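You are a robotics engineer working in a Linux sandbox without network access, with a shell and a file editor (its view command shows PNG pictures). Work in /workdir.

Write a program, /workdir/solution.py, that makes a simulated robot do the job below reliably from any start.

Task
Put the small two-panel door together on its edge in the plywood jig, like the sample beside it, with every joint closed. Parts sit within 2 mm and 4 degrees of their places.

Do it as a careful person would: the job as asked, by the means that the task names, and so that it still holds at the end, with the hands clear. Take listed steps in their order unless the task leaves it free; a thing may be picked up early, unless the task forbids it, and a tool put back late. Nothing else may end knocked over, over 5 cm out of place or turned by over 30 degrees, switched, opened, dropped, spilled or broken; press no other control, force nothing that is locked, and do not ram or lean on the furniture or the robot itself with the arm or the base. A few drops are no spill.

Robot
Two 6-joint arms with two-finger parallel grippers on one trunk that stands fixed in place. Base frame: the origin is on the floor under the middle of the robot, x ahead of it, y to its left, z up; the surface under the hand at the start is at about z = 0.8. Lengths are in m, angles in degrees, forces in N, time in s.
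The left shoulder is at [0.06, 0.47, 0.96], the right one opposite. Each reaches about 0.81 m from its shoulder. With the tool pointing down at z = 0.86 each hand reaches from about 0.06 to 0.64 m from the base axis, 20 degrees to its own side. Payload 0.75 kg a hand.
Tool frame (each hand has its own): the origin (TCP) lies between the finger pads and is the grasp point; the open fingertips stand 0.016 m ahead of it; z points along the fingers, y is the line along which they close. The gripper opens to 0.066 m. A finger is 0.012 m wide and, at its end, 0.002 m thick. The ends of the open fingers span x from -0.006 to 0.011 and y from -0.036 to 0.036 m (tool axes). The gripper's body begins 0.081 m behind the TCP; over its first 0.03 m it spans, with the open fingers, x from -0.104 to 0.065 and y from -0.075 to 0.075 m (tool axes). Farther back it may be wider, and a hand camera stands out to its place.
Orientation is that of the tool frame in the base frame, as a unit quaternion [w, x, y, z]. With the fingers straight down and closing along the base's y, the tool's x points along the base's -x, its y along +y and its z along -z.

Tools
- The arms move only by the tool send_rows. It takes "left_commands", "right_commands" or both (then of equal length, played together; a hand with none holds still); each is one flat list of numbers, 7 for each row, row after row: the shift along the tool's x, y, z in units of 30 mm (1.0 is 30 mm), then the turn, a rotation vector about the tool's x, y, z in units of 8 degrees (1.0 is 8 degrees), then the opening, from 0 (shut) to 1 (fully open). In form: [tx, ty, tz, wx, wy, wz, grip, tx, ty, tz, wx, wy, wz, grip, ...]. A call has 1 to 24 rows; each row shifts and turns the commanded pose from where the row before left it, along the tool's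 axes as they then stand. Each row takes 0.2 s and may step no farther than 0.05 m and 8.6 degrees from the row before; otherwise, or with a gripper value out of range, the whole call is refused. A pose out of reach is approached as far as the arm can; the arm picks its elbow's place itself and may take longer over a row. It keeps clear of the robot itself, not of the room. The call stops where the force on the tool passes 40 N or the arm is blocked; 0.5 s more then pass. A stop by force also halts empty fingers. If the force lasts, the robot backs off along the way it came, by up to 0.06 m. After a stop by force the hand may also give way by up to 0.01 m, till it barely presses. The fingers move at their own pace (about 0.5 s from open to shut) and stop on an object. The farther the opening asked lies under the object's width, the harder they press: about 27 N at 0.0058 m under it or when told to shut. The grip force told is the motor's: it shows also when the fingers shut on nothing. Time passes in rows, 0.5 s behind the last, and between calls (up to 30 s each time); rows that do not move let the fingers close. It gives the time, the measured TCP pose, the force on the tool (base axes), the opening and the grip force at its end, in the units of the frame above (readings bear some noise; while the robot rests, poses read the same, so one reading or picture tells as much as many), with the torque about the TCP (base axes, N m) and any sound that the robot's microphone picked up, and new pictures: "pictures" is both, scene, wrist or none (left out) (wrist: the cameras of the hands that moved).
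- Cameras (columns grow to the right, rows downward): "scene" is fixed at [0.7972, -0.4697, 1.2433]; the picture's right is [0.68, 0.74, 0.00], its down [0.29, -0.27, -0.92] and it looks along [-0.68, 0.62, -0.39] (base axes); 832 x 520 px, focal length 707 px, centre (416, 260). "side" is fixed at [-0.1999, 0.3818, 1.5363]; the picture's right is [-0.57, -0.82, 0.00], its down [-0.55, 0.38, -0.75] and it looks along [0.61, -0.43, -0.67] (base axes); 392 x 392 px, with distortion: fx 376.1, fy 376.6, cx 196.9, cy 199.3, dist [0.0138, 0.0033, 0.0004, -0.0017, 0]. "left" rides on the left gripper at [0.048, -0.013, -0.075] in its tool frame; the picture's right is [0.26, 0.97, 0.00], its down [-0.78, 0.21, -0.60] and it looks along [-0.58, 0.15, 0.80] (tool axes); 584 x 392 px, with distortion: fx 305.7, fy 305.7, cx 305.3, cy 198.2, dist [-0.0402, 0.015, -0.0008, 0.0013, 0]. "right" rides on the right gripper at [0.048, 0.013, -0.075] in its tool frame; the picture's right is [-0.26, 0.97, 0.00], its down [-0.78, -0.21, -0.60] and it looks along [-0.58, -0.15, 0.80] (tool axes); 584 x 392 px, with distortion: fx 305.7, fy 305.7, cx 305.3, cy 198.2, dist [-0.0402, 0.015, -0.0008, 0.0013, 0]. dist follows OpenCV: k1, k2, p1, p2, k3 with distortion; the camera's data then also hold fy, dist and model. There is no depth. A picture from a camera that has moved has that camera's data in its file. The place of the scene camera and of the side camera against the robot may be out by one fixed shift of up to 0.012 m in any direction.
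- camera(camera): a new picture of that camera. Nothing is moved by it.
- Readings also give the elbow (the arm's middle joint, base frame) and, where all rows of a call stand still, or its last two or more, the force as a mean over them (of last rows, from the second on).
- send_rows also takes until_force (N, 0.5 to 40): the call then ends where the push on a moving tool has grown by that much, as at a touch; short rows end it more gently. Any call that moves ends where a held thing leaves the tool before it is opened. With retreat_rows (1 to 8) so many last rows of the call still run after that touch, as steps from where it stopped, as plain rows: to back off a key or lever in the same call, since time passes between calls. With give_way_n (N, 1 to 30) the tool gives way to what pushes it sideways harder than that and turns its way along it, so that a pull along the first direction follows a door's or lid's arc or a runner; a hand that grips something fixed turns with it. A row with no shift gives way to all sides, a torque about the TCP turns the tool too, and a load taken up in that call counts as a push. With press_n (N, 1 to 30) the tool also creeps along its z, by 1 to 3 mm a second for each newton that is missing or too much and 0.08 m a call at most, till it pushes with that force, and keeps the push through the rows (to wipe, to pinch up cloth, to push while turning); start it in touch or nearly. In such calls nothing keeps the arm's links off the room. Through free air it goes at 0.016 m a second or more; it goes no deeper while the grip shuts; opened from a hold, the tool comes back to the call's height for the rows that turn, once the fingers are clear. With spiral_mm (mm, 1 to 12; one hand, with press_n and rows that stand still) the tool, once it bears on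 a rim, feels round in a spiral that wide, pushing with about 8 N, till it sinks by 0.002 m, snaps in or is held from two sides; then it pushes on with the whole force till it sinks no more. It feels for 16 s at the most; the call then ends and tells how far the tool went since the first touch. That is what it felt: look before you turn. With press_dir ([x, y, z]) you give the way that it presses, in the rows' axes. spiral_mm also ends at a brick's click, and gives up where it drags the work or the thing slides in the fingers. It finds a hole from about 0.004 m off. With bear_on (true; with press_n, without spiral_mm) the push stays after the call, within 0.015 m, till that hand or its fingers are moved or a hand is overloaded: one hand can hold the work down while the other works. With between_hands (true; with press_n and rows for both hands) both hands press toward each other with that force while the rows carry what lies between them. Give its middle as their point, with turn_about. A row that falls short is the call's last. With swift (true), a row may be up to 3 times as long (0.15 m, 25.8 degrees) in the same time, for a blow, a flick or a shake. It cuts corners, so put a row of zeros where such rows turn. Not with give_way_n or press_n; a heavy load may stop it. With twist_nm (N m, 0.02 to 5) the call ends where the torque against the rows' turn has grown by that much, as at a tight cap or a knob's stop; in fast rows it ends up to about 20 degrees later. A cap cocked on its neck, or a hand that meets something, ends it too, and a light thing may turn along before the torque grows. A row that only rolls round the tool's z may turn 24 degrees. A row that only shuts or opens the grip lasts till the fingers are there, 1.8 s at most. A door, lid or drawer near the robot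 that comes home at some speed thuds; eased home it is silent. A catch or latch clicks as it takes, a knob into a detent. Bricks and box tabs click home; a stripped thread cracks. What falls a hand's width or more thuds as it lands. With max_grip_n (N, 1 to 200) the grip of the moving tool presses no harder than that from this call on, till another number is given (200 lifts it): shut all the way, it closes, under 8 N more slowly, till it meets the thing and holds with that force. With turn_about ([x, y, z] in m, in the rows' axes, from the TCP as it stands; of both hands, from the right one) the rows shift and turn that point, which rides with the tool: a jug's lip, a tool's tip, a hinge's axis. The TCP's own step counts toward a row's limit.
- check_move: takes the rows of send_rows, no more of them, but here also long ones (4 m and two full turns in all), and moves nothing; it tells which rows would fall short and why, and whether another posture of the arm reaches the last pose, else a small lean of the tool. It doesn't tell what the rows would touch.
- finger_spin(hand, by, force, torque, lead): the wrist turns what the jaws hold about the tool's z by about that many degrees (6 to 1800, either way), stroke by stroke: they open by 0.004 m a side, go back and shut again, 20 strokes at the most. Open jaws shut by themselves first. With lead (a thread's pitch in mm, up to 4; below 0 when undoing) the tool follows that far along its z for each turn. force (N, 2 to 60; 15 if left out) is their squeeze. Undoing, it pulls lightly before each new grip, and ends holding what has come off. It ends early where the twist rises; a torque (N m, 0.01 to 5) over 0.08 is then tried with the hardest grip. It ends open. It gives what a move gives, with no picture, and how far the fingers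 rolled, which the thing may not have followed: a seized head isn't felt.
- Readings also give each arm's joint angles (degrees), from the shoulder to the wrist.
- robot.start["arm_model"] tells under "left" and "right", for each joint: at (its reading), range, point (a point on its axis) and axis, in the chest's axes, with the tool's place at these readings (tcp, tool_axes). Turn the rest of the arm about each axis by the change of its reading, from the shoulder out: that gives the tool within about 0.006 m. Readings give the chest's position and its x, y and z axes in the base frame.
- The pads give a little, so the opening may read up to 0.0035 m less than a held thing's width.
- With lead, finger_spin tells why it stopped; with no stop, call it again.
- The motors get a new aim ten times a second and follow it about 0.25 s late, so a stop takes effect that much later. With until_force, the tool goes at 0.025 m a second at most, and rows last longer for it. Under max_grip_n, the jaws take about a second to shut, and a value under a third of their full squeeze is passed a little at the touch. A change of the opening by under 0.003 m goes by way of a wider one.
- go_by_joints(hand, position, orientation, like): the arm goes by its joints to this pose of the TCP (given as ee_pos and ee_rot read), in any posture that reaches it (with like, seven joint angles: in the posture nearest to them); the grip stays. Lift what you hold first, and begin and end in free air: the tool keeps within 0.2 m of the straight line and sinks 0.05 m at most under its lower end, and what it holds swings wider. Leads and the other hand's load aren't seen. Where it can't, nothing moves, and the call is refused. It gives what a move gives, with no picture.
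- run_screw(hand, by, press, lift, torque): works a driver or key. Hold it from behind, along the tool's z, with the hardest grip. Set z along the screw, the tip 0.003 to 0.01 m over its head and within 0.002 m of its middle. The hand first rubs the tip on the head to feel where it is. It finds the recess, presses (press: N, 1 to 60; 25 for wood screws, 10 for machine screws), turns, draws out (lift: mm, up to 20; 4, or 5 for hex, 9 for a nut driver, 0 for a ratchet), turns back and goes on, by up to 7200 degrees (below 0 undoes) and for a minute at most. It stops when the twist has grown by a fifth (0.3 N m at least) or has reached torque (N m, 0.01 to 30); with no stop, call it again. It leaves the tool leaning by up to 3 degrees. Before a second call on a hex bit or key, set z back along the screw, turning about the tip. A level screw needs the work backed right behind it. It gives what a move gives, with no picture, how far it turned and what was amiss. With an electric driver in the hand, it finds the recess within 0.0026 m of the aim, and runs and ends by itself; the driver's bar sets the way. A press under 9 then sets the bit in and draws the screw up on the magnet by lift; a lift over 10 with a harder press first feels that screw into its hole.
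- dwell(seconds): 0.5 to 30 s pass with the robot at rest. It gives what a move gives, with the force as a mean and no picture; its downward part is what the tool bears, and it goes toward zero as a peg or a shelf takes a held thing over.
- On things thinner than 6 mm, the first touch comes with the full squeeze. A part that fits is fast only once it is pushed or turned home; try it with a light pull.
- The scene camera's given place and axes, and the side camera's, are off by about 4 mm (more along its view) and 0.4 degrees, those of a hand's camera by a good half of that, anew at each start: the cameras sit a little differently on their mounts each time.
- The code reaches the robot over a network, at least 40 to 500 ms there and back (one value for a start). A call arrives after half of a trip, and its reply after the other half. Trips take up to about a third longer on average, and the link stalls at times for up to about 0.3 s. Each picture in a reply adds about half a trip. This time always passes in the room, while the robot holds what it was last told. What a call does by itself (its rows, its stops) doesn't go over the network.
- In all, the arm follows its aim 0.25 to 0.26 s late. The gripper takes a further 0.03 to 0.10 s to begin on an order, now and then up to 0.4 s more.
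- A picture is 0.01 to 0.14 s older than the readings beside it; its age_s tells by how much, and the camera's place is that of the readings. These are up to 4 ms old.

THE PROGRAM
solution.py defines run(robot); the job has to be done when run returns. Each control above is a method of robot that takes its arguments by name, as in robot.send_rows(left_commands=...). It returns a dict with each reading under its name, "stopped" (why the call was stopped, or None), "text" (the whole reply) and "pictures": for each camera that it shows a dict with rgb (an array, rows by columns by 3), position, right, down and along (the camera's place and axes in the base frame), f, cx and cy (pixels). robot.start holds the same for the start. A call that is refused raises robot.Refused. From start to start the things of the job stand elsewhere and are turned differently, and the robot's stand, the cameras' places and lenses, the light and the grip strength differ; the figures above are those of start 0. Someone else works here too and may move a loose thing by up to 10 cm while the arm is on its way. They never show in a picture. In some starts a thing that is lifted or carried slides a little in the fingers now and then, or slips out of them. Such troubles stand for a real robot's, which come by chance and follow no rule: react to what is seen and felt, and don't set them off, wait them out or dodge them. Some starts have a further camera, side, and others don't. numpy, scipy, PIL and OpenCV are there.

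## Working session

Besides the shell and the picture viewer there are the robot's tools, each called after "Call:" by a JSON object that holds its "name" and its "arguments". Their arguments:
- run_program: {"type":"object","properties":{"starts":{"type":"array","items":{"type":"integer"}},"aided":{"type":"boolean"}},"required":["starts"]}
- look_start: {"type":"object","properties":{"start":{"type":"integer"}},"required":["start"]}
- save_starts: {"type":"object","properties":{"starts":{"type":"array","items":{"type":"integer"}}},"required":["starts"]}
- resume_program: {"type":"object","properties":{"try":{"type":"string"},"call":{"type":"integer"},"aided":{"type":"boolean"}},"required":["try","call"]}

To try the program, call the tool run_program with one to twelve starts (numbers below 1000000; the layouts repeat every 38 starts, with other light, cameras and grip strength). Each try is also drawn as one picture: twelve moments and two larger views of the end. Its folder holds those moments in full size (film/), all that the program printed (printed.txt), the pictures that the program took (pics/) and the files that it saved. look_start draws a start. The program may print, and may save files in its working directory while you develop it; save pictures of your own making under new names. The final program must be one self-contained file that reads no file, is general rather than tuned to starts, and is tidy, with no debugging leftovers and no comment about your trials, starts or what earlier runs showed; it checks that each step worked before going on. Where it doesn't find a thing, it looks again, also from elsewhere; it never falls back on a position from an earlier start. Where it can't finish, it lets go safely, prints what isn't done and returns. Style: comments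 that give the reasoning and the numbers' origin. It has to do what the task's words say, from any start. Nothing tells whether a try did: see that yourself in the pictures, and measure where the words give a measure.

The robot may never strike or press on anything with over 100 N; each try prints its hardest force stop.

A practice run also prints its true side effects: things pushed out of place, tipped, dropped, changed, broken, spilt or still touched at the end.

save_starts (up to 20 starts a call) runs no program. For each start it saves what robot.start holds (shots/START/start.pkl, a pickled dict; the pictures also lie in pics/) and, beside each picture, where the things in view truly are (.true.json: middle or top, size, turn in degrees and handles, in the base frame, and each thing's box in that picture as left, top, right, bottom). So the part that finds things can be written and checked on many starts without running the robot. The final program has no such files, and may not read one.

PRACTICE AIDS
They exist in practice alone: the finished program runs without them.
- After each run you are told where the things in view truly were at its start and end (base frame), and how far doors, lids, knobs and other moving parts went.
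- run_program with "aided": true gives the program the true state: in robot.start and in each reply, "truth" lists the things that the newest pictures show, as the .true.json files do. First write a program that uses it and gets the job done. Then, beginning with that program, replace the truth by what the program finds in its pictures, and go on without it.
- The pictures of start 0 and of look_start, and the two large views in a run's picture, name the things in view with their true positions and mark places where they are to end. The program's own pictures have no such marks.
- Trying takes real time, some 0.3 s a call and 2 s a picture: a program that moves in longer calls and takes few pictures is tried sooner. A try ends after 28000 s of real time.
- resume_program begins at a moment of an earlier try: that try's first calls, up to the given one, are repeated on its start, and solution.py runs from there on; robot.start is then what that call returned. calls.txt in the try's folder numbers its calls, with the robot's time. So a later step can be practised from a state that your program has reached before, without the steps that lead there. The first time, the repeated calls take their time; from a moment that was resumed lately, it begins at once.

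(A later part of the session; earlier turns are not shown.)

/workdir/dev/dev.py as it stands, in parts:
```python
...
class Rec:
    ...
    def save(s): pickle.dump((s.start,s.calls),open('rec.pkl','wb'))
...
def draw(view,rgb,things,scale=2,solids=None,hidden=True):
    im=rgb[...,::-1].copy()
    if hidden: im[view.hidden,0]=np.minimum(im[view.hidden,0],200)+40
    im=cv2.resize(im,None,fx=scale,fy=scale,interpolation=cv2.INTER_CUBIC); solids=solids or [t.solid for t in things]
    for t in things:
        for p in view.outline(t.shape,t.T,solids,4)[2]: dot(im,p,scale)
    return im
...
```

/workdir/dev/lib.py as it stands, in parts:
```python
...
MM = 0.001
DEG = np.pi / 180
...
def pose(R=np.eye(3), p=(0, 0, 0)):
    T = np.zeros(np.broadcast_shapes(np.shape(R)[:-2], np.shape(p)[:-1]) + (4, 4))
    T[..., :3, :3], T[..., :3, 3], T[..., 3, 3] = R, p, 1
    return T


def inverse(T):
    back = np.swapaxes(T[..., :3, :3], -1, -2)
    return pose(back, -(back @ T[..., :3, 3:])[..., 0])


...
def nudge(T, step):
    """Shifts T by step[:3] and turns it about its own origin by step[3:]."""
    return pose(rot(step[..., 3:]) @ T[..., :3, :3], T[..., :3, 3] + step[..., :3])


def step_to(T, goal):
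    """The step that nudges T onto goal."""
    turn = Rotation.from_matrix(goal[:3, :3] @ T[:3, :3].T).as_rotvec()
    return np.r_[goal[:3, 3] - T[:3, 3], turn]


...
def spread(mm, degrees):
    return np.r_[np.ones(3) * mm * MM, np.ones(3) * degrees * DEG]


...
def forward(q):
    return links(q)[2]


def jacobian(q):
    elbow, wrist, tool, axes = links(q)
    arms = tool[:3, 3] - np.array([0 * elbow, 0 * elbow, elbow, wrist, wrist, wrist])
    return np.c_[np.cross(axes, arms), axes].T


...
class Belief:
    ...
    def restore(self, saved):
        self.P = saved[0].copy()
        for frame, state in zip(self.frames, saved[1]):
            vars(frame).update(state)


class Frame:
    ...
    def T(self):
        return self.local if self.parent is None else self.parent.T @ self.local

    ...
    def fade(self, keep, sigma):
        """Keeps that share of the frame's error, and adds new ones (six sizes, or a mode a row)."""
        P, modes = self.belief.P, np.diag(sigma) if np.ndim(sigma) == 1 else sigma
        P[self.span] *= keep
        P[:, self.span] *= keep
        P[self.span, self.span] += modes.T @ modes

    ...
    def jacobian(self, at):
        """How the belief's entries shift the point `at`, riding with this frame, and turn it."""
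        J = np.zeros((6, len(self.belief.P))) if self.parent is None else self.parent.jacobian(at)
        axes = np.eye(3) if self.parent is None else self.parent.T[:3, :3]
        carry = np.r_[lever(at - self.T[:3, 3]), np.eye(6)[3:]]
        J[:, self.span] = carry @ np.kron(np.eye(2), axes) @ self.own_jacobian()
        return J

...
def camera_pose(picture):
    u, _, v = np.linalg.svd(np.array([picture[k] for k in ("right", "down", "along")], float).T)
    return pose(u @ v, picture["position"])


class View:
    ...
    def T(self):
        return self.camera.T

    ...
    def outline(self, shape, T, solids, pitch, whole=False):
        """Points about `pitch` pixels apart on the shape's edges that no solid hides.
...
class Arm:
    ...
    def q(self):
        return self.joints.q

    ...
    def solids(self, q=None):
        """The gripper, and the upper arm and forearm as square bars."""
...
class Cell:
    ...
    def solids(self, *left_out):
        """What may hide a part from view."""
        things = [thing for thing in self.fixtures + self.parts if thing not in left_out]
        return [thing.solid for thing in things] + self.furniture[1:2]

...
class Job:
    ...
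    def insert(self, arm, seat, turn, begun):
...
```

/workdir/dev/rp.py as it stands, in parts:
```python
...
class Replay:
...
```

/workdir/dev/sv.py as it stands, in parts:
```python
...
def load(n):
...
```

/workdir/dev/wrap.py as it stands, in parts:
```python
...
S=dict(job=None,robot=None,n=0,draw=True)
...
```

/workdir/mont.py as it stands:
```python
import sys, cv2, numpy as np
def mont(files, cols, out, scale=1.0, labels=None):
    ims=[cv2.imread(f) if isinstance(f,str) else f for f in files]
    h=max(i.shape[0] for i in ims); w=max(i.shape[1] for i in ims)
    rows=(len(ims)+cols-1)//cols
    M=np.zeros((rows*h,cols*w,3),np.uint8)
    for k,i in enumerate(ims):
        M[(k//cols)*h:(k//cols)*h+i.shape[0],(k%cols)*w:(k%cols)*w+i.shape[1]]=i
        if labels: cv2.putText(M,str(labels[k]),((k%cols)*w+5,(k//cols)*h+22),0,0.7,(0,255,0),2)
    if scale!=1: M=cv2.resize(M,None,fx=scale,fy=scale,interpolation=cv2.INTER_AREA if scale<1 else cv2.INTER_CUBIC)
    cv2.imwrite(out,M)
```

View /workdir/v/a.png

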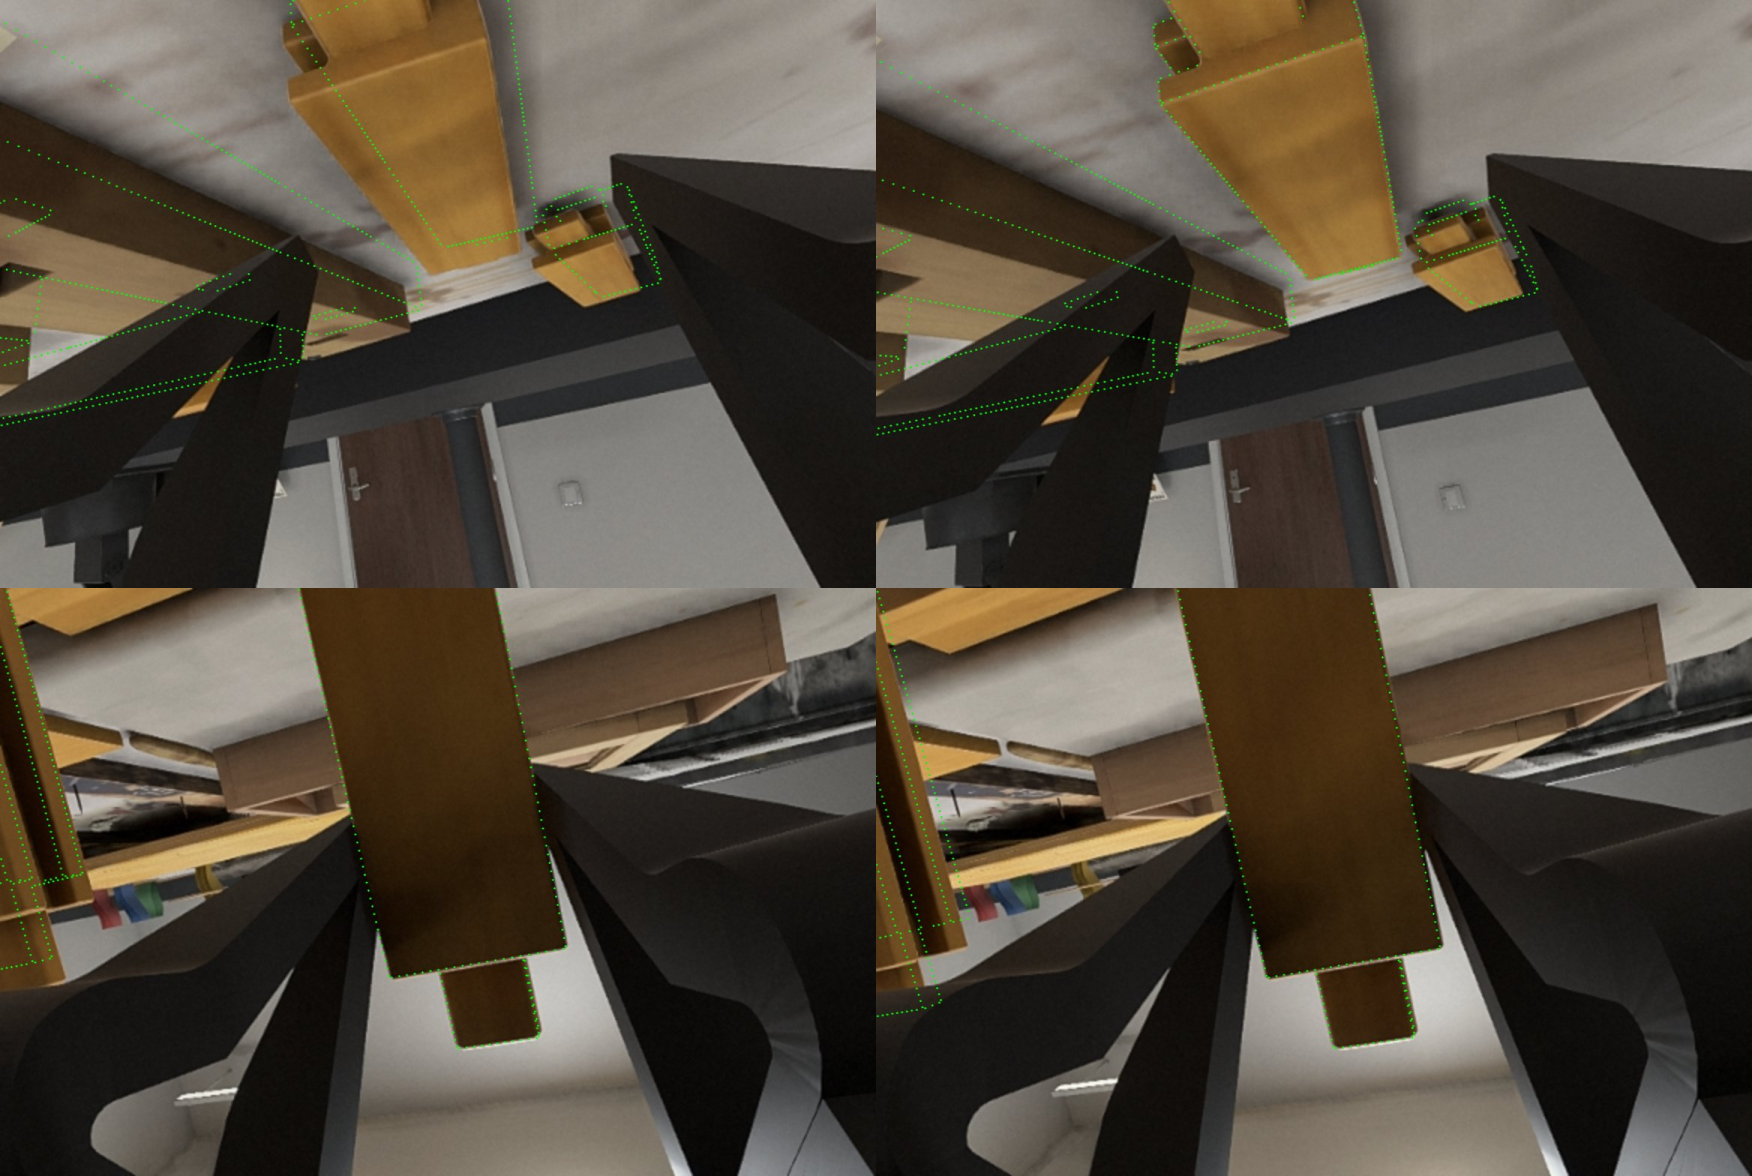

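```bash
cd /workdir/dev && cat > /tmp/rp1.py <<'E'
import os; os.environ['OPENBLAS_NUM_THREADS']='1'
import sys; sys.path.insert(0,'/workdir/dev')
run=sys.argv[1]; upto=int(sys.argv[2])
os.makedirs('/tmp/rp',exist_ok=True); os.chdir('/tmp/rp')
if os.path.exists('log.txt'): os.remove('log.txt')
import wrap, rp
from dev import *
wrap.S['replay']=True; wrap.S['draw']=False
_m=Cell.match
def match(s,frame,pairs,least):
    cam=frame in s.cameras.values()
    if cam:
        T0=frame.T; J=frame.jacobian(T0[:3,3])-s.fixtures[0].jacobian(T0[:3,3]); sd=np.sqrt(np.diag(J@s.belief.P@J.T)); rel0=inverse(s.fixtures[0].T)@T0
    o=_m(s,frame,pairs,least)
    if cam:
        n=[k for k,v in s.cameras.items() if v is frame][0]; arm={'left':s.left,'right':s.right}.get(n)
        v=pairs[0][0]
        cnt=sum(len(v.outline(t.shape,t.T,s.solids(),5)[0]) for t in s.fixtures)
        print(wrap.S['robot'].n,n,'%.2f'%o,cnt,'step',step_to(rel0,inverse(s.fixtures[0].T)@frame.T)*U,'sd',sd*U,*(('off',arm.joints.offsets/DEG,'q',(arm.q/DEG).round()) if arm else ()))
        if len(sys.argv)>3 and n==sys.argv[3]: cv2.imwrite('%03d.jpg'%wrap.S['robot'].n,draw(v,v.rgb,s.fixtures,1.5,hidden=False))
    return o
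Cell.match=match
np.set_printoptions(precision=1)
try: wrap.run(rp.Replay(run,upto))
except rp.End: pass
E
timeout 500 python /tmp/rp1.py 023_start104 112 right
```

```text
Traceback (most recent call last):
  File "/tmp/rp1.py", line 24, in <module>
    try: wrap.run(rp.Replay(run,upto))
                  ~~~~~~~~~^^^^^^^^^^
  File "/workdir/dev/rp.py", line 17, in __init__
    def __init__(s,run,upto=10**9): s.rec=records(run); s.start=loaded(s.rec[0][2]); s.n=0; s.upto=upto; s.off=0
                                          ~~~~~~~^^^^^
  File "/workdir/dev/rp.py", line 4, in records
    f=open(f'/workdir/runs/{run}/rec.pkl','rb'); out=[]
FileNotFoundError: [Errno 2] No such file or directory: '/workdir/runs/<function run at 0x7ff63cb625c0>/rec.pkl'
```

```bash
cd /workdir/dev && sed -i 's/^run=sys.argv\[1\]/RUN=sys.argv[1]/; s/rp.Replay(run,/rp.Replay(RUN,/' /tmp/rp1.py && cp /tmp/rp1.py cal.py && timeout 500 python cal.py 023_start104 112 right
```

```text
0 scene 0.96 440 step [ 8.7  6.9 -5.2 -0.2 -0.  -0.3] sd [27.5 17.2  8.   0.5  0.5  1.6]
3 left 0.94 805 step [ 1.6 15.4 -0.7 -1.2  1.5  3.2] sd [16.5 13.3 12.8  2.6  2.8  2.4] off [ 0.3 -0.2  0.1 -0.5 -2.3 -1.6] q [-36.  18.  80. -19.  81. -45.]
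4 left 0.92 626 step [ 2.2 -2.9  1.   0.1  0.4  0.3] sd [4.6 4.2 3.5 0.5 0.8 0.5] off [ 0.3  0.   0.8 -1.  -2.7 -1.6] q [  7. -12. 121. -53.  85. -32.]
5 left 0.94 668 step [-2.1  1.3  0.9 -0.1 -0.   0.1] sd [4.2 4.5 2.2 0.4 0.4 0.3] off [ 0.2  0.1  0.7 -1.1 -2.8 -1.7] q [ -18.   29.   54.  -28.   92. -134.]
6 left 0.93 730 step [-0.3  0.5  0.2 -0.1 -0.1  0.1] sd [1.1 1.  0.8 0.1 0.3 0.1] off [ 0.2  0.2  0.6 -1.  -2.7 -1.8] q [-63.  44.  31.   1. 113. -82.]
9 right 0.84 411 step [  3.3   6.3 -13.2  -1.1   3.5  -0.7] sd [15.8 12.3 14.8  2.7  2.7  2.6] off [ 0.3  0.3  0.2 -3.3 -0.1  0.7] q [33. 31. 52. 42. 90. 77.]
10 right 0.88 439 step [ 4.4  3.8  5.5 -1.6 -0.5 -0.2] sd [6.4 3.2 4.1 0.8 0.9 0.7] off [ 0.1  0.6 -0.7 -5.   0.4  0.4] q [ 67.  27.  60.  -1.  67. 127.]
11 right 0.72 324 step [ 3.5 -3.  -5.6  0.7  0.3  0.3] sd [3.4 2.3 2.2 0.3 0.5 0.2] off [ 0.9 -0.6  0.8 -5.1 -0.1  1.4] q [ 12.  -8. 123.  66.  61.  58.]
12 right 0.84 358 step [ 7.2 -3.2  8.7  0.4  0.9 -0. ] sd [2.1 1.9 2.  0.2 0.3 0.2] off [ 0.7  0.1  0.5 -5.1 -0.4  1.5] q [ 66. -23. 118.  -5.  69.  73.]
13 right 0.33 180 step [0. 0. 0. 0. 0. 0.] sd [2.1 1.2 1.3 0.2 0.3 0.2] off [ 0.7  0.1  0.5 -5.1 -0.4  1.5] q [ 12.  34.  59.  38.  98. 116.]
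16 left 0.93 579 step [ 0.2 -0.3 -0.3  0.1 -0.   0. ] sd [1.  0.9 0.4 0.1 0.2 0.1] off [ 0.2  0.2  0.6 -1.  -2.7 -1.8] q [-40.   7.  88.  11. 115.  34.]
17 left 0.99 330 step [-0.4 -0.   0.   0.   0.1 -0. ] sd [0.8 0.9 0.5 0.1 0.1 0.1] off [ 0.2  0.2  0.5 -1.  -2.7 -1.7] q [-78.  18.  75.  31. 106.  89.]
18 left 0.96 821 step [-0.8 -0.6 -0.4  0.  -0.2 -0.1] sd [0.6 0.7 0.4 0.1 0.1 0.1] off [ 0.2  0.3  0.5 -1.  -2.7 -1.7] q [-39.  38.  33.  24. 103. 136.]
19 left 0.99 687 step [-0.3 -0.3 -0.1 -0.  -0.1 -0. ] sd [0.5 0.5 0.4 0.1 0.1 0.1] off [ 0.2  0.3  0.4 -1.  -2.7 -1.7] q [-51.  11.  92.  33.  41. 142.]
22 right 0.85 373 step [ 0.8  0.4 -0.9 -0.2 -0.2 -0.2] sd [0.7 0.6 0.6 0.1 0.2 0.1] off [ 0.5 -0.   0.5 -5.  -0.3  1.6] q [27. 37. 51. 38. 81. 73.]
23 right 0.31 599 step [0. 0. 0. 0. 0. 0.] sd [1.  0.9 0.5 0.1 0.2 0.1] off [ 0.5 -0.   0.5 -5.  -0.3  1.6] q [53. 16. 81. 24. 90. 21.]
24 right 0.91 174 step [-1.4 -2.8 -0.1 -0.   0.2 -0.2] sd [0.9 0.7 0.7 0.1 0.2 0.1] off [ 0.8  0.1  0.5 -5.  -0.6  1.9] q [ 15. -33. 130.  38.  70.  74.]
25 right 0.23 103 step [0. 0. 0. 0. 0. 0.] sd [1.  1.  0.7 0.2 0.2 0.1] off [ 0.8  0.1  0.5 -5.  -0.6  1.9] q [  6.   7.  87.  24.  81. 114.]
29 left 0.95 582 step [-0.4 -0.5  0.7 -0.1 -0.   0.1] sd [0.5 0.4 0.4 0.1 0.1 0.1] off [ 0.2  0.2  0.5 -1.  -2.7 -1.6] q [-53.  53.  41.   5.  94.  35.]
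34 left 1.00 395 step [-0.  -0.1 -0.1  0.  -0.1 -0. ] sd [0.3 0.4 0.3 0.1 0.1 0.1] off [ 0.2  0.2  0.5 -1.  -2.7 -1.6] q [-53.  50.  44.   5.  94.  36.]
37 left 0.88 418 step [-0.   0.2 -0.5 -0.  -0.  -0. ] sd [0.4 0.4 0.3 0.1 0.1 0.1] off [ 0.2  0.3  0.4 -1.  -2.7 -1.6] q [ -44.   45.   55.   -5.   77. -131.]
41 left 0.80 345 step [0.  0.1 0.1 0.  0.  0. ] sd [0.3 0.4 0.3 0.1 0.1 0.1] off [ 0.2  0.3  0.4 -1.  -2.7 -1.6] q [ -44.   47.   58.   -5.   73. -130.]
44 left 0.87 428 step [ 0.   0.  -0.1 -0.  -0.  -0. ] sd [0.3 0.4 0.2 0.1 0.1 0.1] off [ 0.2  0.3  0.4 -1.  -2.7 -1.6] q [ -44.   44.   56.   -5.   77. -130.]
48 right 0.10 277 step [0. 0. 0. 0. 0. 0.] sd [1.2 1.  1.1 0.2 0.2 0.1] off [ 0.7  0.1  0.5 -5.  -0.6  1.8] q [  18.   46.   67.   23.  100. -153.]
Setback: the rail is not where it was.
51 left 0.92 754 step [-0.1  0.1  0.1  0.   0.   0. ] sd [0.4 0.4 0.3 0.1 0.1 0.1] off [ 0.2  0.3  0.4 -1.  -2.6 -1.6] q [-41.  26.  63.  -8.  98. -22.]
52 left 0.95 580 step [-0.   0.   0.   0.  -0.1 -0. ] sd [0.4 0.4 0.4 0.1 0.1 0.1] off [ 0.2  0.3  0.4 -1.  -2.7 -1.6] q [-50. -19. 112.  14.  82.  29.]
53 left 0.94 390 step [-0.  -0.  -0.2 -0.   0.  -0. ] sd [0.4 0.4 0.3 0.1 0.1 0.1] off [ 0.2  0.3  0.4 -1.  -2.7 -1.6] q [-29.  30.  44.   4. 114.  85.]
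54 left 0.99 651 step [-0.2  0.3  0.2  0.   0.  -0. ] sd [0.5 0.5 0.4 0.1 0.1 0.1] off [ 0.2  0.3  0.4 -1.  -2.7 -1.6] q [-80.  14.  85.  44.  74. 141.]
57 right 0.79 551 step [-0.   1.1  0.   0.4  0.   0.1] sd [0.6 0.5 0.4 0.1 0.1 0.1] off [ 0.6  0.3  0.5 -5.1 -0.6  2. ] q [33. 26. 68. 47. 81. 55.]
58 right 0.21 551 step [0. 0. 0. 0. 0. 0.] sd [0.9 0.7 0.6 0.2 0.2 0.1] off [ 0.6  0.3  0.5 -5.1 -0.6  2. ] q [ 47.  -4. 112.  27.  50. -21.]
59 right 0.35 446 step [0. 0. 0. 0. 0. 0.] sd [1.3 1.1 0.7 0.2 0.2 0.1] off [ 0.6  0.3  0.5 -5.1 -0.6  2. ] q [ 31.  15.  68.   9. 102. -72.]
61 right 0.43 216 step [0. 0. 0. 0. 0. 0.] sd [0.7 0.9 0.7 0.2 0.1 0.1] off [ 0.6  0.3  0.5 -5.1 -0.6  2. ] q [-22. -32. 145.  65.  82.  14.]
62 right 0.20 252 step [0. 0. 0. 0. 0. 0.] sd [1.  1.  0.8 0.2 0.2 0.1] off [ 0.6  0.3  0.5 -5.1 -0.6  2. ] q [ 20.  27.  63.  18.  89. 162.]
65 left 0.97 613 step [-0.1 -0.1 -0.1  0.  -0.  -0. ] sd [0.4 0.4 0.3 0.1 0.1 0.1] off [ 0.2  0.3  0.4 -1.  -2.7 -1.6] q [-21.  11.  78. -18. 117. -49.]
66 left 0.95 536 step [ 0.   0.1 -0.   0.  -0.   0. ] sd [0.4 0.4 0.3 0.1 0.1 0.1] off [ 0.2  0.3  0.4 -1.  -2.7 -1.6] q [ -56.   -9.   97.  -11.   78. -109.]
67 left 0.92 696 step [ 0.2 -0.2  0.1 -0.1 -0.   0. ] sd [0.4 0.4 0.3 0.1 0.1 0.1] off [ 0.2  0.3  0.4 -1.  -2.7 -1.6] q [ -15.   28.   61.  -23.   78. -146.]
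68 left 0.97 388 step [ 0.1  0.1  0.  -0.  -0.   0. ] sd [0.3 0.3 0.3 0.1 0.1 0.1] off [ 0.2  0.3  0.4 -1.  -2.7 -1.6] q [ -39.   43.   39.  -14.   81. -106.]
71 right 0.83 295 step [ 0.3  1.  -0.8  0.1 -0.2  0.1] sd [0.5 0.4 0.4 0.1 0.1 0.1] off [ 0.5  0.5  0.4 -5.2 -0.5  2. ] q [30. 21. 76. 35. 67. 51.]
72 right 0.38 457 step [0. 0. 0. 0. 0. 0.] sd [0.9 0.7 0.6 0.1 0.2 0.1] off [ 0.5  0.5  0.4 -5.2 -0.5  2. ] q [ 73.  12.  72.  -1. 105.  -1.]
73 right 0.30 297 step [0. 0. 0. 0. 0. 0.] sd [0.9 0.7 0.5 0.1 0.2 0.1] off [ 0.5  0.5  0.4 -5.2 -0.5  2. ] q [ 32. -10. 111.   5.  89. -56.]
74 right 0.21 191 step [0. 0. 0. 0. 0. 0.] sd [0.9 0.9 0.5 0.1 0.2 0.1] off [ 0.5  0.5  0.4 -5.2 -0.5  2. ] q [ 29.  25.  68. -19. 106. -95.]
78 right 0.14 270 step [0. 0. 0. 0. 0. 0.] sd [0.6 0.5 0.7 0.1 0.1 0.1] off [ 0.6  0.4  0.4 -5.1 -0.5  2. ] q [  18.   46.   69.   23.   99. -153.]
83 right 0.06 166 step [0. 0. 0. 0. 0. 0.] sd [0.5 0.4 0.5 0.1 0.1 0.1] off [ 0.5  0.6  0.3 -5.1 -0.5  2. ] q [  20.   39.   76.   26.   96. -154.]
86 right 0.35 548 step [0. 0. 0. 0. 0. 0.] sd [0.6 0.5 0.4 0.1 0.1 0.1] off [ 0.5  0.6  0.3 -5.1 -0.5  2. ] q [ 60.  31.  85. -55.  52. -87.]
90 right 0.54 541 step [0. 0. 0. 0. 0. 0.] sd [0.4 0.5 0.3 0.1 0.1 0.1] off [ 0.4  0.4  0.3 -5.1 -0.4  1.8] q [ 61.  35.  86. -60.  52. -81.]
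93 right 0.50 571 step [0. 0. 0. 0. 0. 0.] sd [0.4 0.5 0.3 0.1 0.1 0.1] off [ 0.4  0.4  0.2 -5.1 -0.4  1.8] q [ 64.  31.  89. -58.  55. -81.]
95 right 0.00 160 step [0. 0. 0. 0. 0. 0.] sd [0.4 0.4 0.4 0.1 0.1 0.1] off [ 0.4  0.4  0.2 -5.1 -0.4  1.8] q [ 27.  27. 101.  16.  82.  17.]
99 right 0.00 169 step [0. 0. 0. 0. 0. 0.] sd [0.4 0.4 0.4 0.1 0.1 0.1] off [ 0.4  0.4  0.2 -5.1 -0.3  1.8] q [ 27.  22. 105.  17.  81.  17.]
101 right 0.52 520 step [0. 0. 0. 0. 0. 0.] sd [0.4 0.5 0.3 0.1 0.1 0.1] off [ 0.4  0.4  0.2 -5.1 -0.3  1.8] q [ 70.  18. 101. -46.  59. -73.]
104 right 0.00 0 step [0. 0. 0. 0. 0. 0.] sd [0.4 0.4 0.4 0.1 0.1 0.1] off [ 0.3  0.4  0.1 -5.2 -0.3  1.8] q [ 67.  56.  37. -52.  71.  79.]
110 right 0.00 0 step [0. 0. 0. 0. 0. 0.] sd [0.3 0.4 0.4 0.1 0.1 0.1] off [ 0.3  0.4  0.1 -5.2 -0.3  1.8] q [ 67.  57.  38. -54.  70.  81.]
112 left 0.97 456 step [-0.1 -0.  -0.1 -0.1 -0.1 -0. ] sd [0.4 0.4 0.3 0.1 0.1 0.1] off [ 0.2  0.3  0.4 -1.  -2.7 -1.6] q [ -16.   44.   37.  -50.   98. -118.]
112 right 0.00 0 step [0. 0. 0. 0. 0. 0.] sd [0.3 0.4 0.4 0.1 0.1 0.1] off [ 0.3  0.4  0.1 -5.2 -0.3  1.8] q [ 67.  57.  38. -54.  70.  81.]
```

```bash
cd /workdir && python -c "
from mont import mont
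d='/tmp/rp/'
mont([d+'%03d.jpg'%f for f in [9,10,11,12,13,23]],2,'v/a.png',1)"
```

```text
(no output)
```

View /workdir/v/a.png

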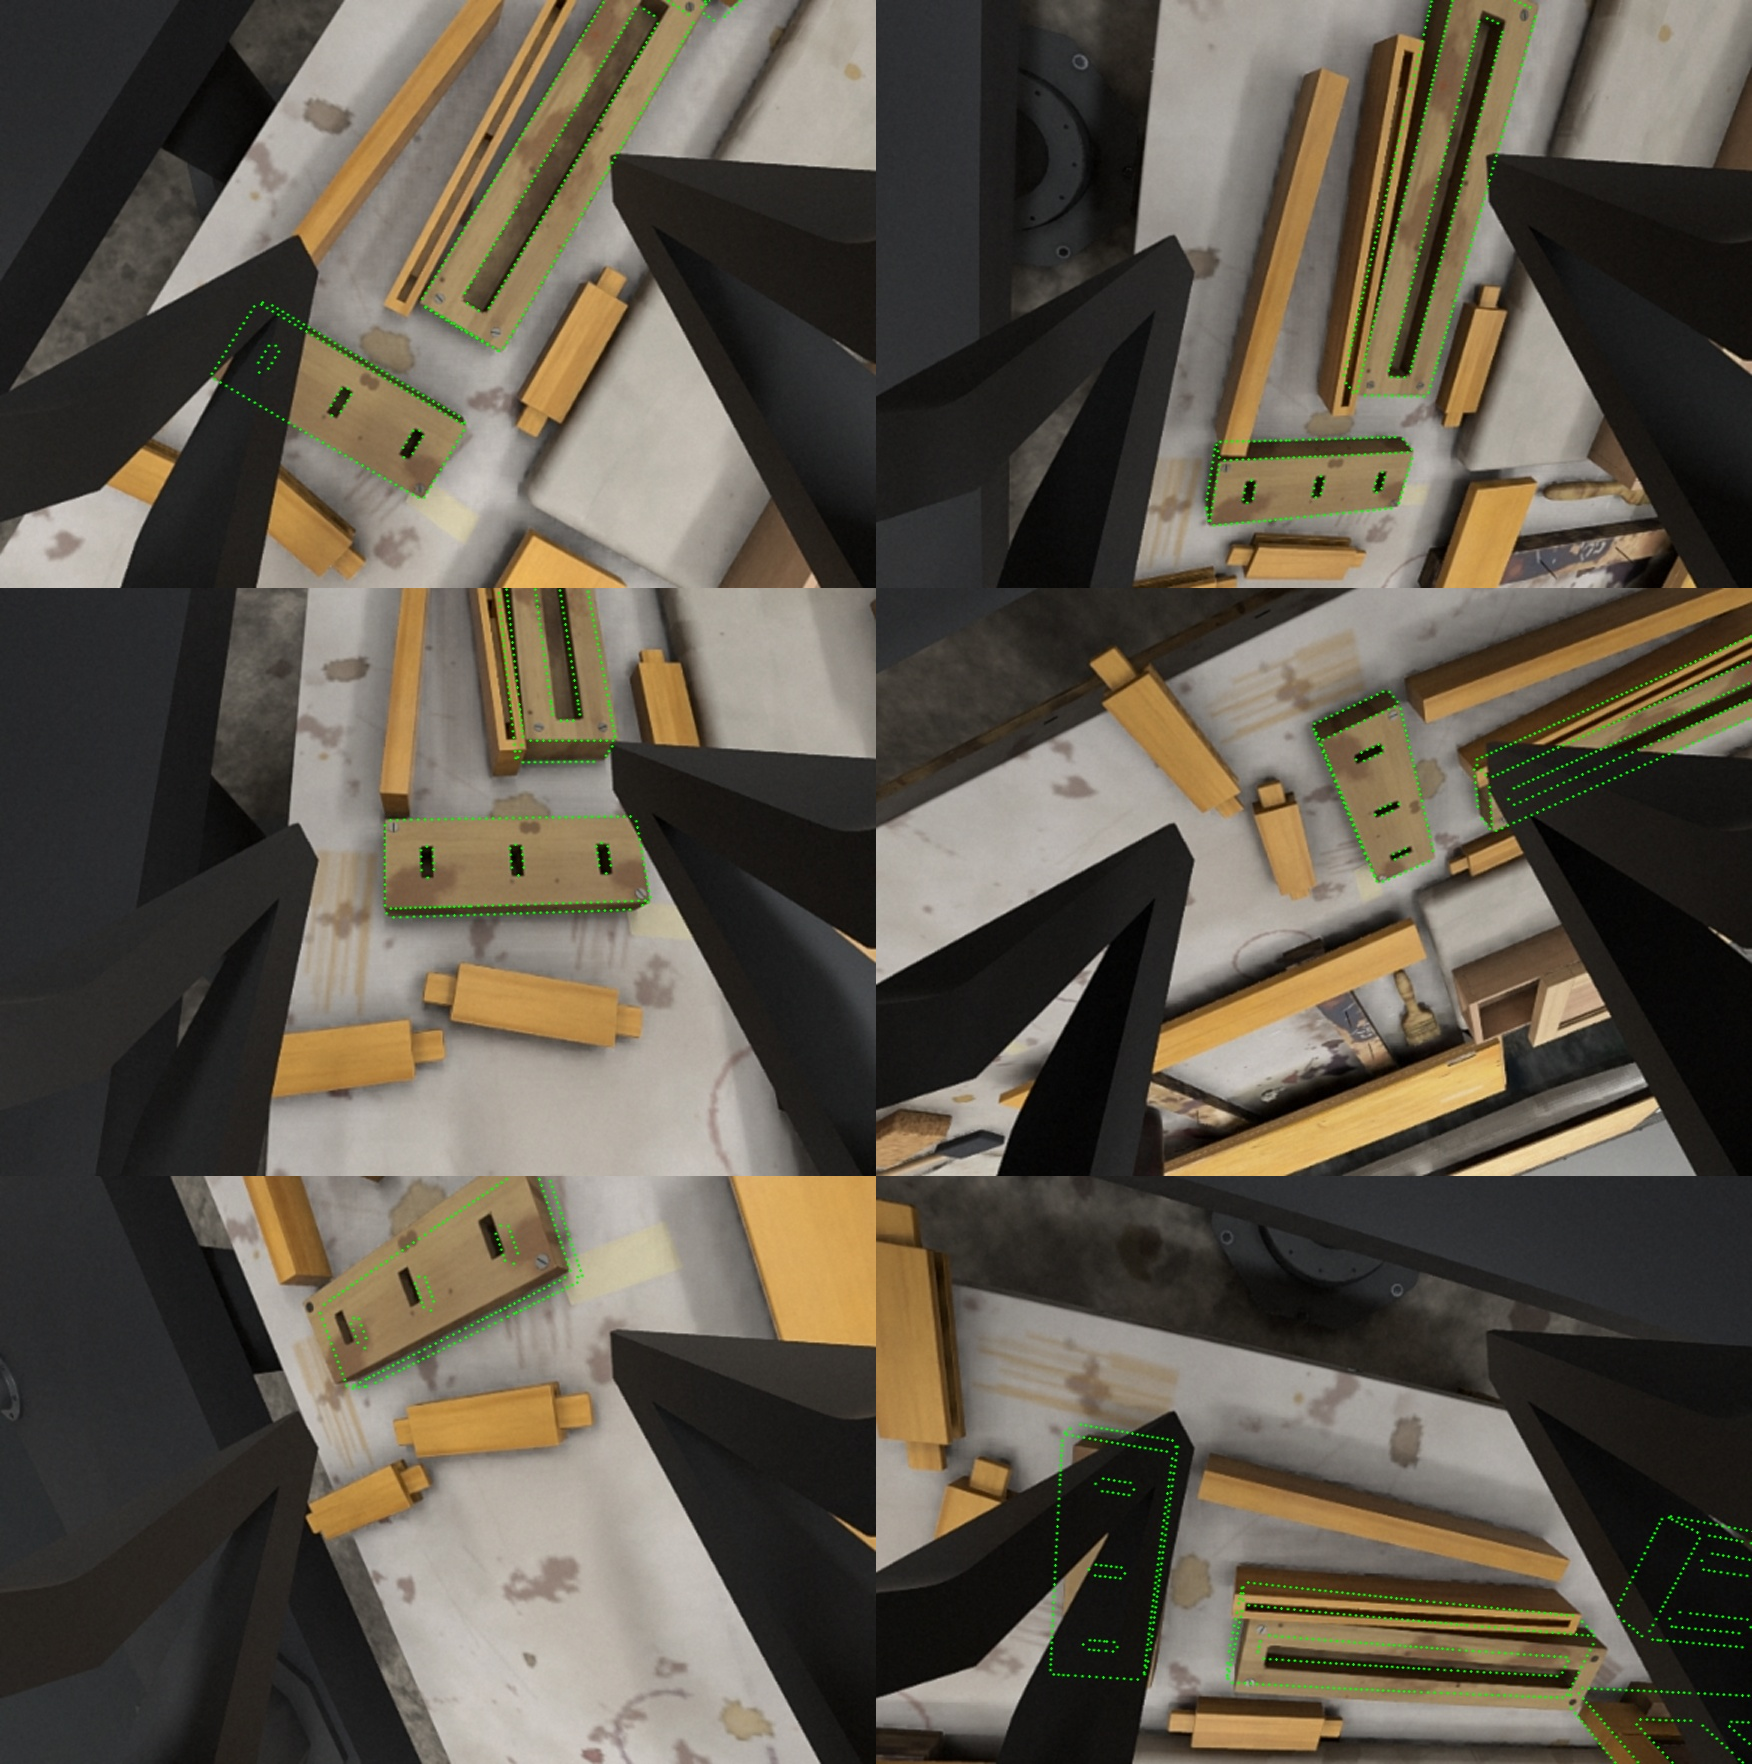

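```bash
cd /workdir/dev && cat > cal2.py <<'E'
"""each wrist view fitted on its own; then the arm's error model fitted to those poses"""
import os; os.environ['OPENBLAS_NUM_THREADS']='1'
import sys; sys.path.insert(0,'/workdir/dev')
RUN=sys.argv[1]; upto=int(sys.argv[2]); side=sys.argv[3]
os.makedirs('/tmp/rp',exist_ok=True); os.chdir('/tmp/rp')
import wrap, rp
from dev import *
wrap.S['replay']=True; wrap.S['draw']=False
out=[]
_m=Cell.match
def match(s,frame,pairs,least):
    arm=getattr(s,side)
    if frame is arm.camera:
        saved=s.belief.save(); rng=s.rng; s.rng=np.random.default_rng(1); best=None
        for size in (1,1,2,2):
            arm.tool.fade(1,spread(4,.8)*size); sh=_m(s,frame,pairs,0)
            J=frame.jacobian(frame.T[:3,3])-s.fixtures[0].jacobian(frame.T[:3,3])
            if best is None or sh>best[1]: best=(wrap.S['robot'].n,sh,arm.q.copy(),inverse(s.fixtures[0].T)@frame.T,J@s.belief.P@J.T,s.fixtures[0].T,arm.load is not None)
            s.belief.restore(saved)
        s.rng=rng; out.append(best); print(best[0],'%.2f'%best[1],flush=True)
    return _m(s,frame,pairs,least)
Cell.match=match
try: wrap.run(rp.Replay(RUN,upto))
except rp.End: pass
c=wrap.S['job'].cell; arm=getattr(c,side); st=c.robot.start
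q0=np.delete(st[side+'_joint angles'],2)*arm.signs*DEG
mount=inverse(pose(Rotation.from_quat(np.roll(st[side+'_ee_rot'],-1)).as_matrix(),st[side+'_ee_pos']))@camera_pose(st['pictures'][side])
pickle.dump((out,arm.nominal,mount,c.fixtures[0].T),open('/tmp/cal_%s_%s.pkl'%(RUN,side),'wb'))
E
timeout 550 python cal2.py 023_start104 103 right | tr '\n' ';'
cat > cal3.py <<'E'
import sys; sys.path.insert(0,'/workdir/dev')
from dev import *
from scipy.optimize import least_squares
out,nominal,mount,jig=pickle.load(open('/tmp/cal_%s_%s.pkl'%tuple(sys.argv[1:3]),'rb'))
out=[o for o in out if o[1]>.7]
prior=np.r_[10*MM,6*MM,6*MM,np.full(3,.6*DEG),np.array([1,1,1,2.5,2.5,2])*DEG,spread(4,.3)]
def miss(x,o): return step_to(nudge(nominal,x[:6])@forward(o[2]+x[6:12])@nudge(mount,x[12:18]),jig@o[3])
def res(z):
    x=z*prior
    return np.r_[np.concatenate([np.linalg.solve(np.linalg.cholesky(o[4]+np.diag(spread(.25,.07)**2)),miss(x,o)) for o in out]),z]
r=least_squares(res,np.zeros(18),loss='soft_l1',f_scale=2); x=r.x*prior
print('base',x[:6]*U,'joints',x[6:12]/DEG,'mount',x[12:]*U); print('z',r.x)
for k,o in enumerate(out): print(o[0],'%.2f'%o[1],(o[2]/DEG).round(),miss(x,o)*U,'chi %.1f'%np.linalg.norm(r.fun[6*k:6*k+6]),o[6])
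E
python cal3.py 023_start104 right
```

```text
9 1.00;10 0.91;11 0.96;12 0.85;13 0.98;22 0.98;23 0.98;24 0.99;25 1.00;48 1.00;Setback: the rail is not where it was.;57 0.95;58 0.99;59 0.97;61 0.96;62 0.99;71 0.94;72 0.99;73 1.00;74 1.00;78 1.00;83 0.95;86 1.00;90 0.98;93 1.00;95 0.00;99 0.00;101 1.00;base [-2.64  2.91 -1.17 -0.37  0.04  0.42] joints [ 1.31 -0.04 -0.38 -5.85  0.52  2.7 ] mount [-0.92  0.27  4.57 -0.22 -0.1   0.05]
z [-0.26  0.49 -0.2  -0.62  0.06  0.7   1.31 -0.04 -0.38 -2.34  0.21  1.35 -0.23  0.07  1.14 -0.73 -0.32  0.16]
9 1.00 [33. 31. 52. 42. 90. 77.] [ 3.18  0.36  0.13  0.02  0.54 -0.03] chi 1.7 False
10 0.91 [ 67.  27.  60.  -1.  67. 127.] [-0.11  0.02 -0.1  -0.01 -0.01 -0.06] chi 0.7 False
11 0.96 [ 12.  -8. 123.  66.  61.  58.] [-0.61 -0.94 -0.3   0.17 -0.05  0.11] chi 1.7 False
12 0.85 [ 66. -23. 118.  -5.  69.  73.] [-0.06 -0.63 -0.15 -0.02 -0.    0.12] chi 1.2 False
13 0.98 [ 12.  34.  59.  38.  98. 116.] [ 0.12 -2.89 -1.01  0.74  0.01  0.15] chi 1.9 False
22 0.98 [27. 37. 51. 38. 81. 73.] [-0.34 -2.88  1.01  0.71 -0.19 -0.06] chi 2.5 False
23 0.98 [53. 16. 81. 24. 90. 21.] [-0.66  1.14  0.71 -0.22 -0.09 -0.06] chi 1.8 False
24 0.99 [ 15. -33. 130.  38.  70.  74.] [-0.73 -3.34 -2.72  0.71 -0.4   0.03] chi 2.8 False
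25 1.00 [  6.   7.  87.  24.  81. 114.] [-4.85 -5.34 -1.76  0.97 -0.92  0.03] chi 3.0 False
48 1.00 [  18.   46.   67.   23.  100. -153.] [-0.09 -0.72  0.13 -0.09  0.01 -0.19] chi 1.9 False
57 0.95 [33. 26. 68. 47. 81. 55.] [-0.17  1.33  0.47 -0.13 -0.05 -0.11] chi 1.8 False
58 0.99 [ 47.  -4. 112.  27.  50. -21.] [ 0.21 -0.28  0.05  0.    0.03  0.06] chi 1.1 False
59 0.97 [ 31.  15.  68.   9. 102. -72.] [ 0.21  0.04 -0.44 -0.02  0.   -0.04] chi 1.2 False
61 0.96 [-22. -32. 145.  65.  82.  14.] [-0.61 -0.17 -0.95  0.   -0.14  0.05] chi 1.3 False
62 0.99 [ 20.  27.  63.  18.  89. 162.] [-0.81 -0.47  0.75  0.07 -0.16 -0.08] chi 1.2 False
71 0.94 [30. 21. 76. 35. 67. 51.] [ 2.25 -2.36 -0.05  0.5   0.45  0.05] chi 2.0 False
72 0.99 [ 73.  12.  72.  -1. 105.  -1.] [ 0.29 -0.35  0.55 -0.03  0.08 -0.05] chi 1.6 False
73 1.00 [ 32. -10. 111.   5.  89. -56.] [-1.01  0.06 -0.41  0.05 -0.22 -0.03] chi 1.2 False
74 1.00 [ 29.  25.  68. -19. 106. -95.] [ 0.63 -3.76 -3.33  0.94  0.14  0.1 ] chi 2.6 False
78 1.00 [  18.   46.   69.   23.   99. -153.] [-0.51 -0.07  0.23 -0.18  0.04 -0.19] chi 1.9 False
83 0.95 [  20.   39.   76.   26.   96. -154.] [-1.62 -0.14  0.51 -0.11 -0.21 -0.49] chi 1.8 True
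86 1.00 [ 60.  31.  85. -55.  52. -87.] [ 2.75 -0.5   0.36  0.15  0.8   0.05] chi 1.6 True
90 0.98 [ 61.  35.  86. -60.  52. -81.] [ 0.18 -0.14 -0.28 -0.05  0.06 -0.01] chi 0.9 True
93 1.00 [ 64.  31.  89. -58.  55. -81.] [-0.06  0.19 -0.07  0.01 -0.05 -0.08] chi 1.0 False
101 1.00 [ 70.  18. 101. -46.  59. -73.] [-0.31  0.51  0.19 -0.12 -0.08  0.02] chi 1.3 True
```

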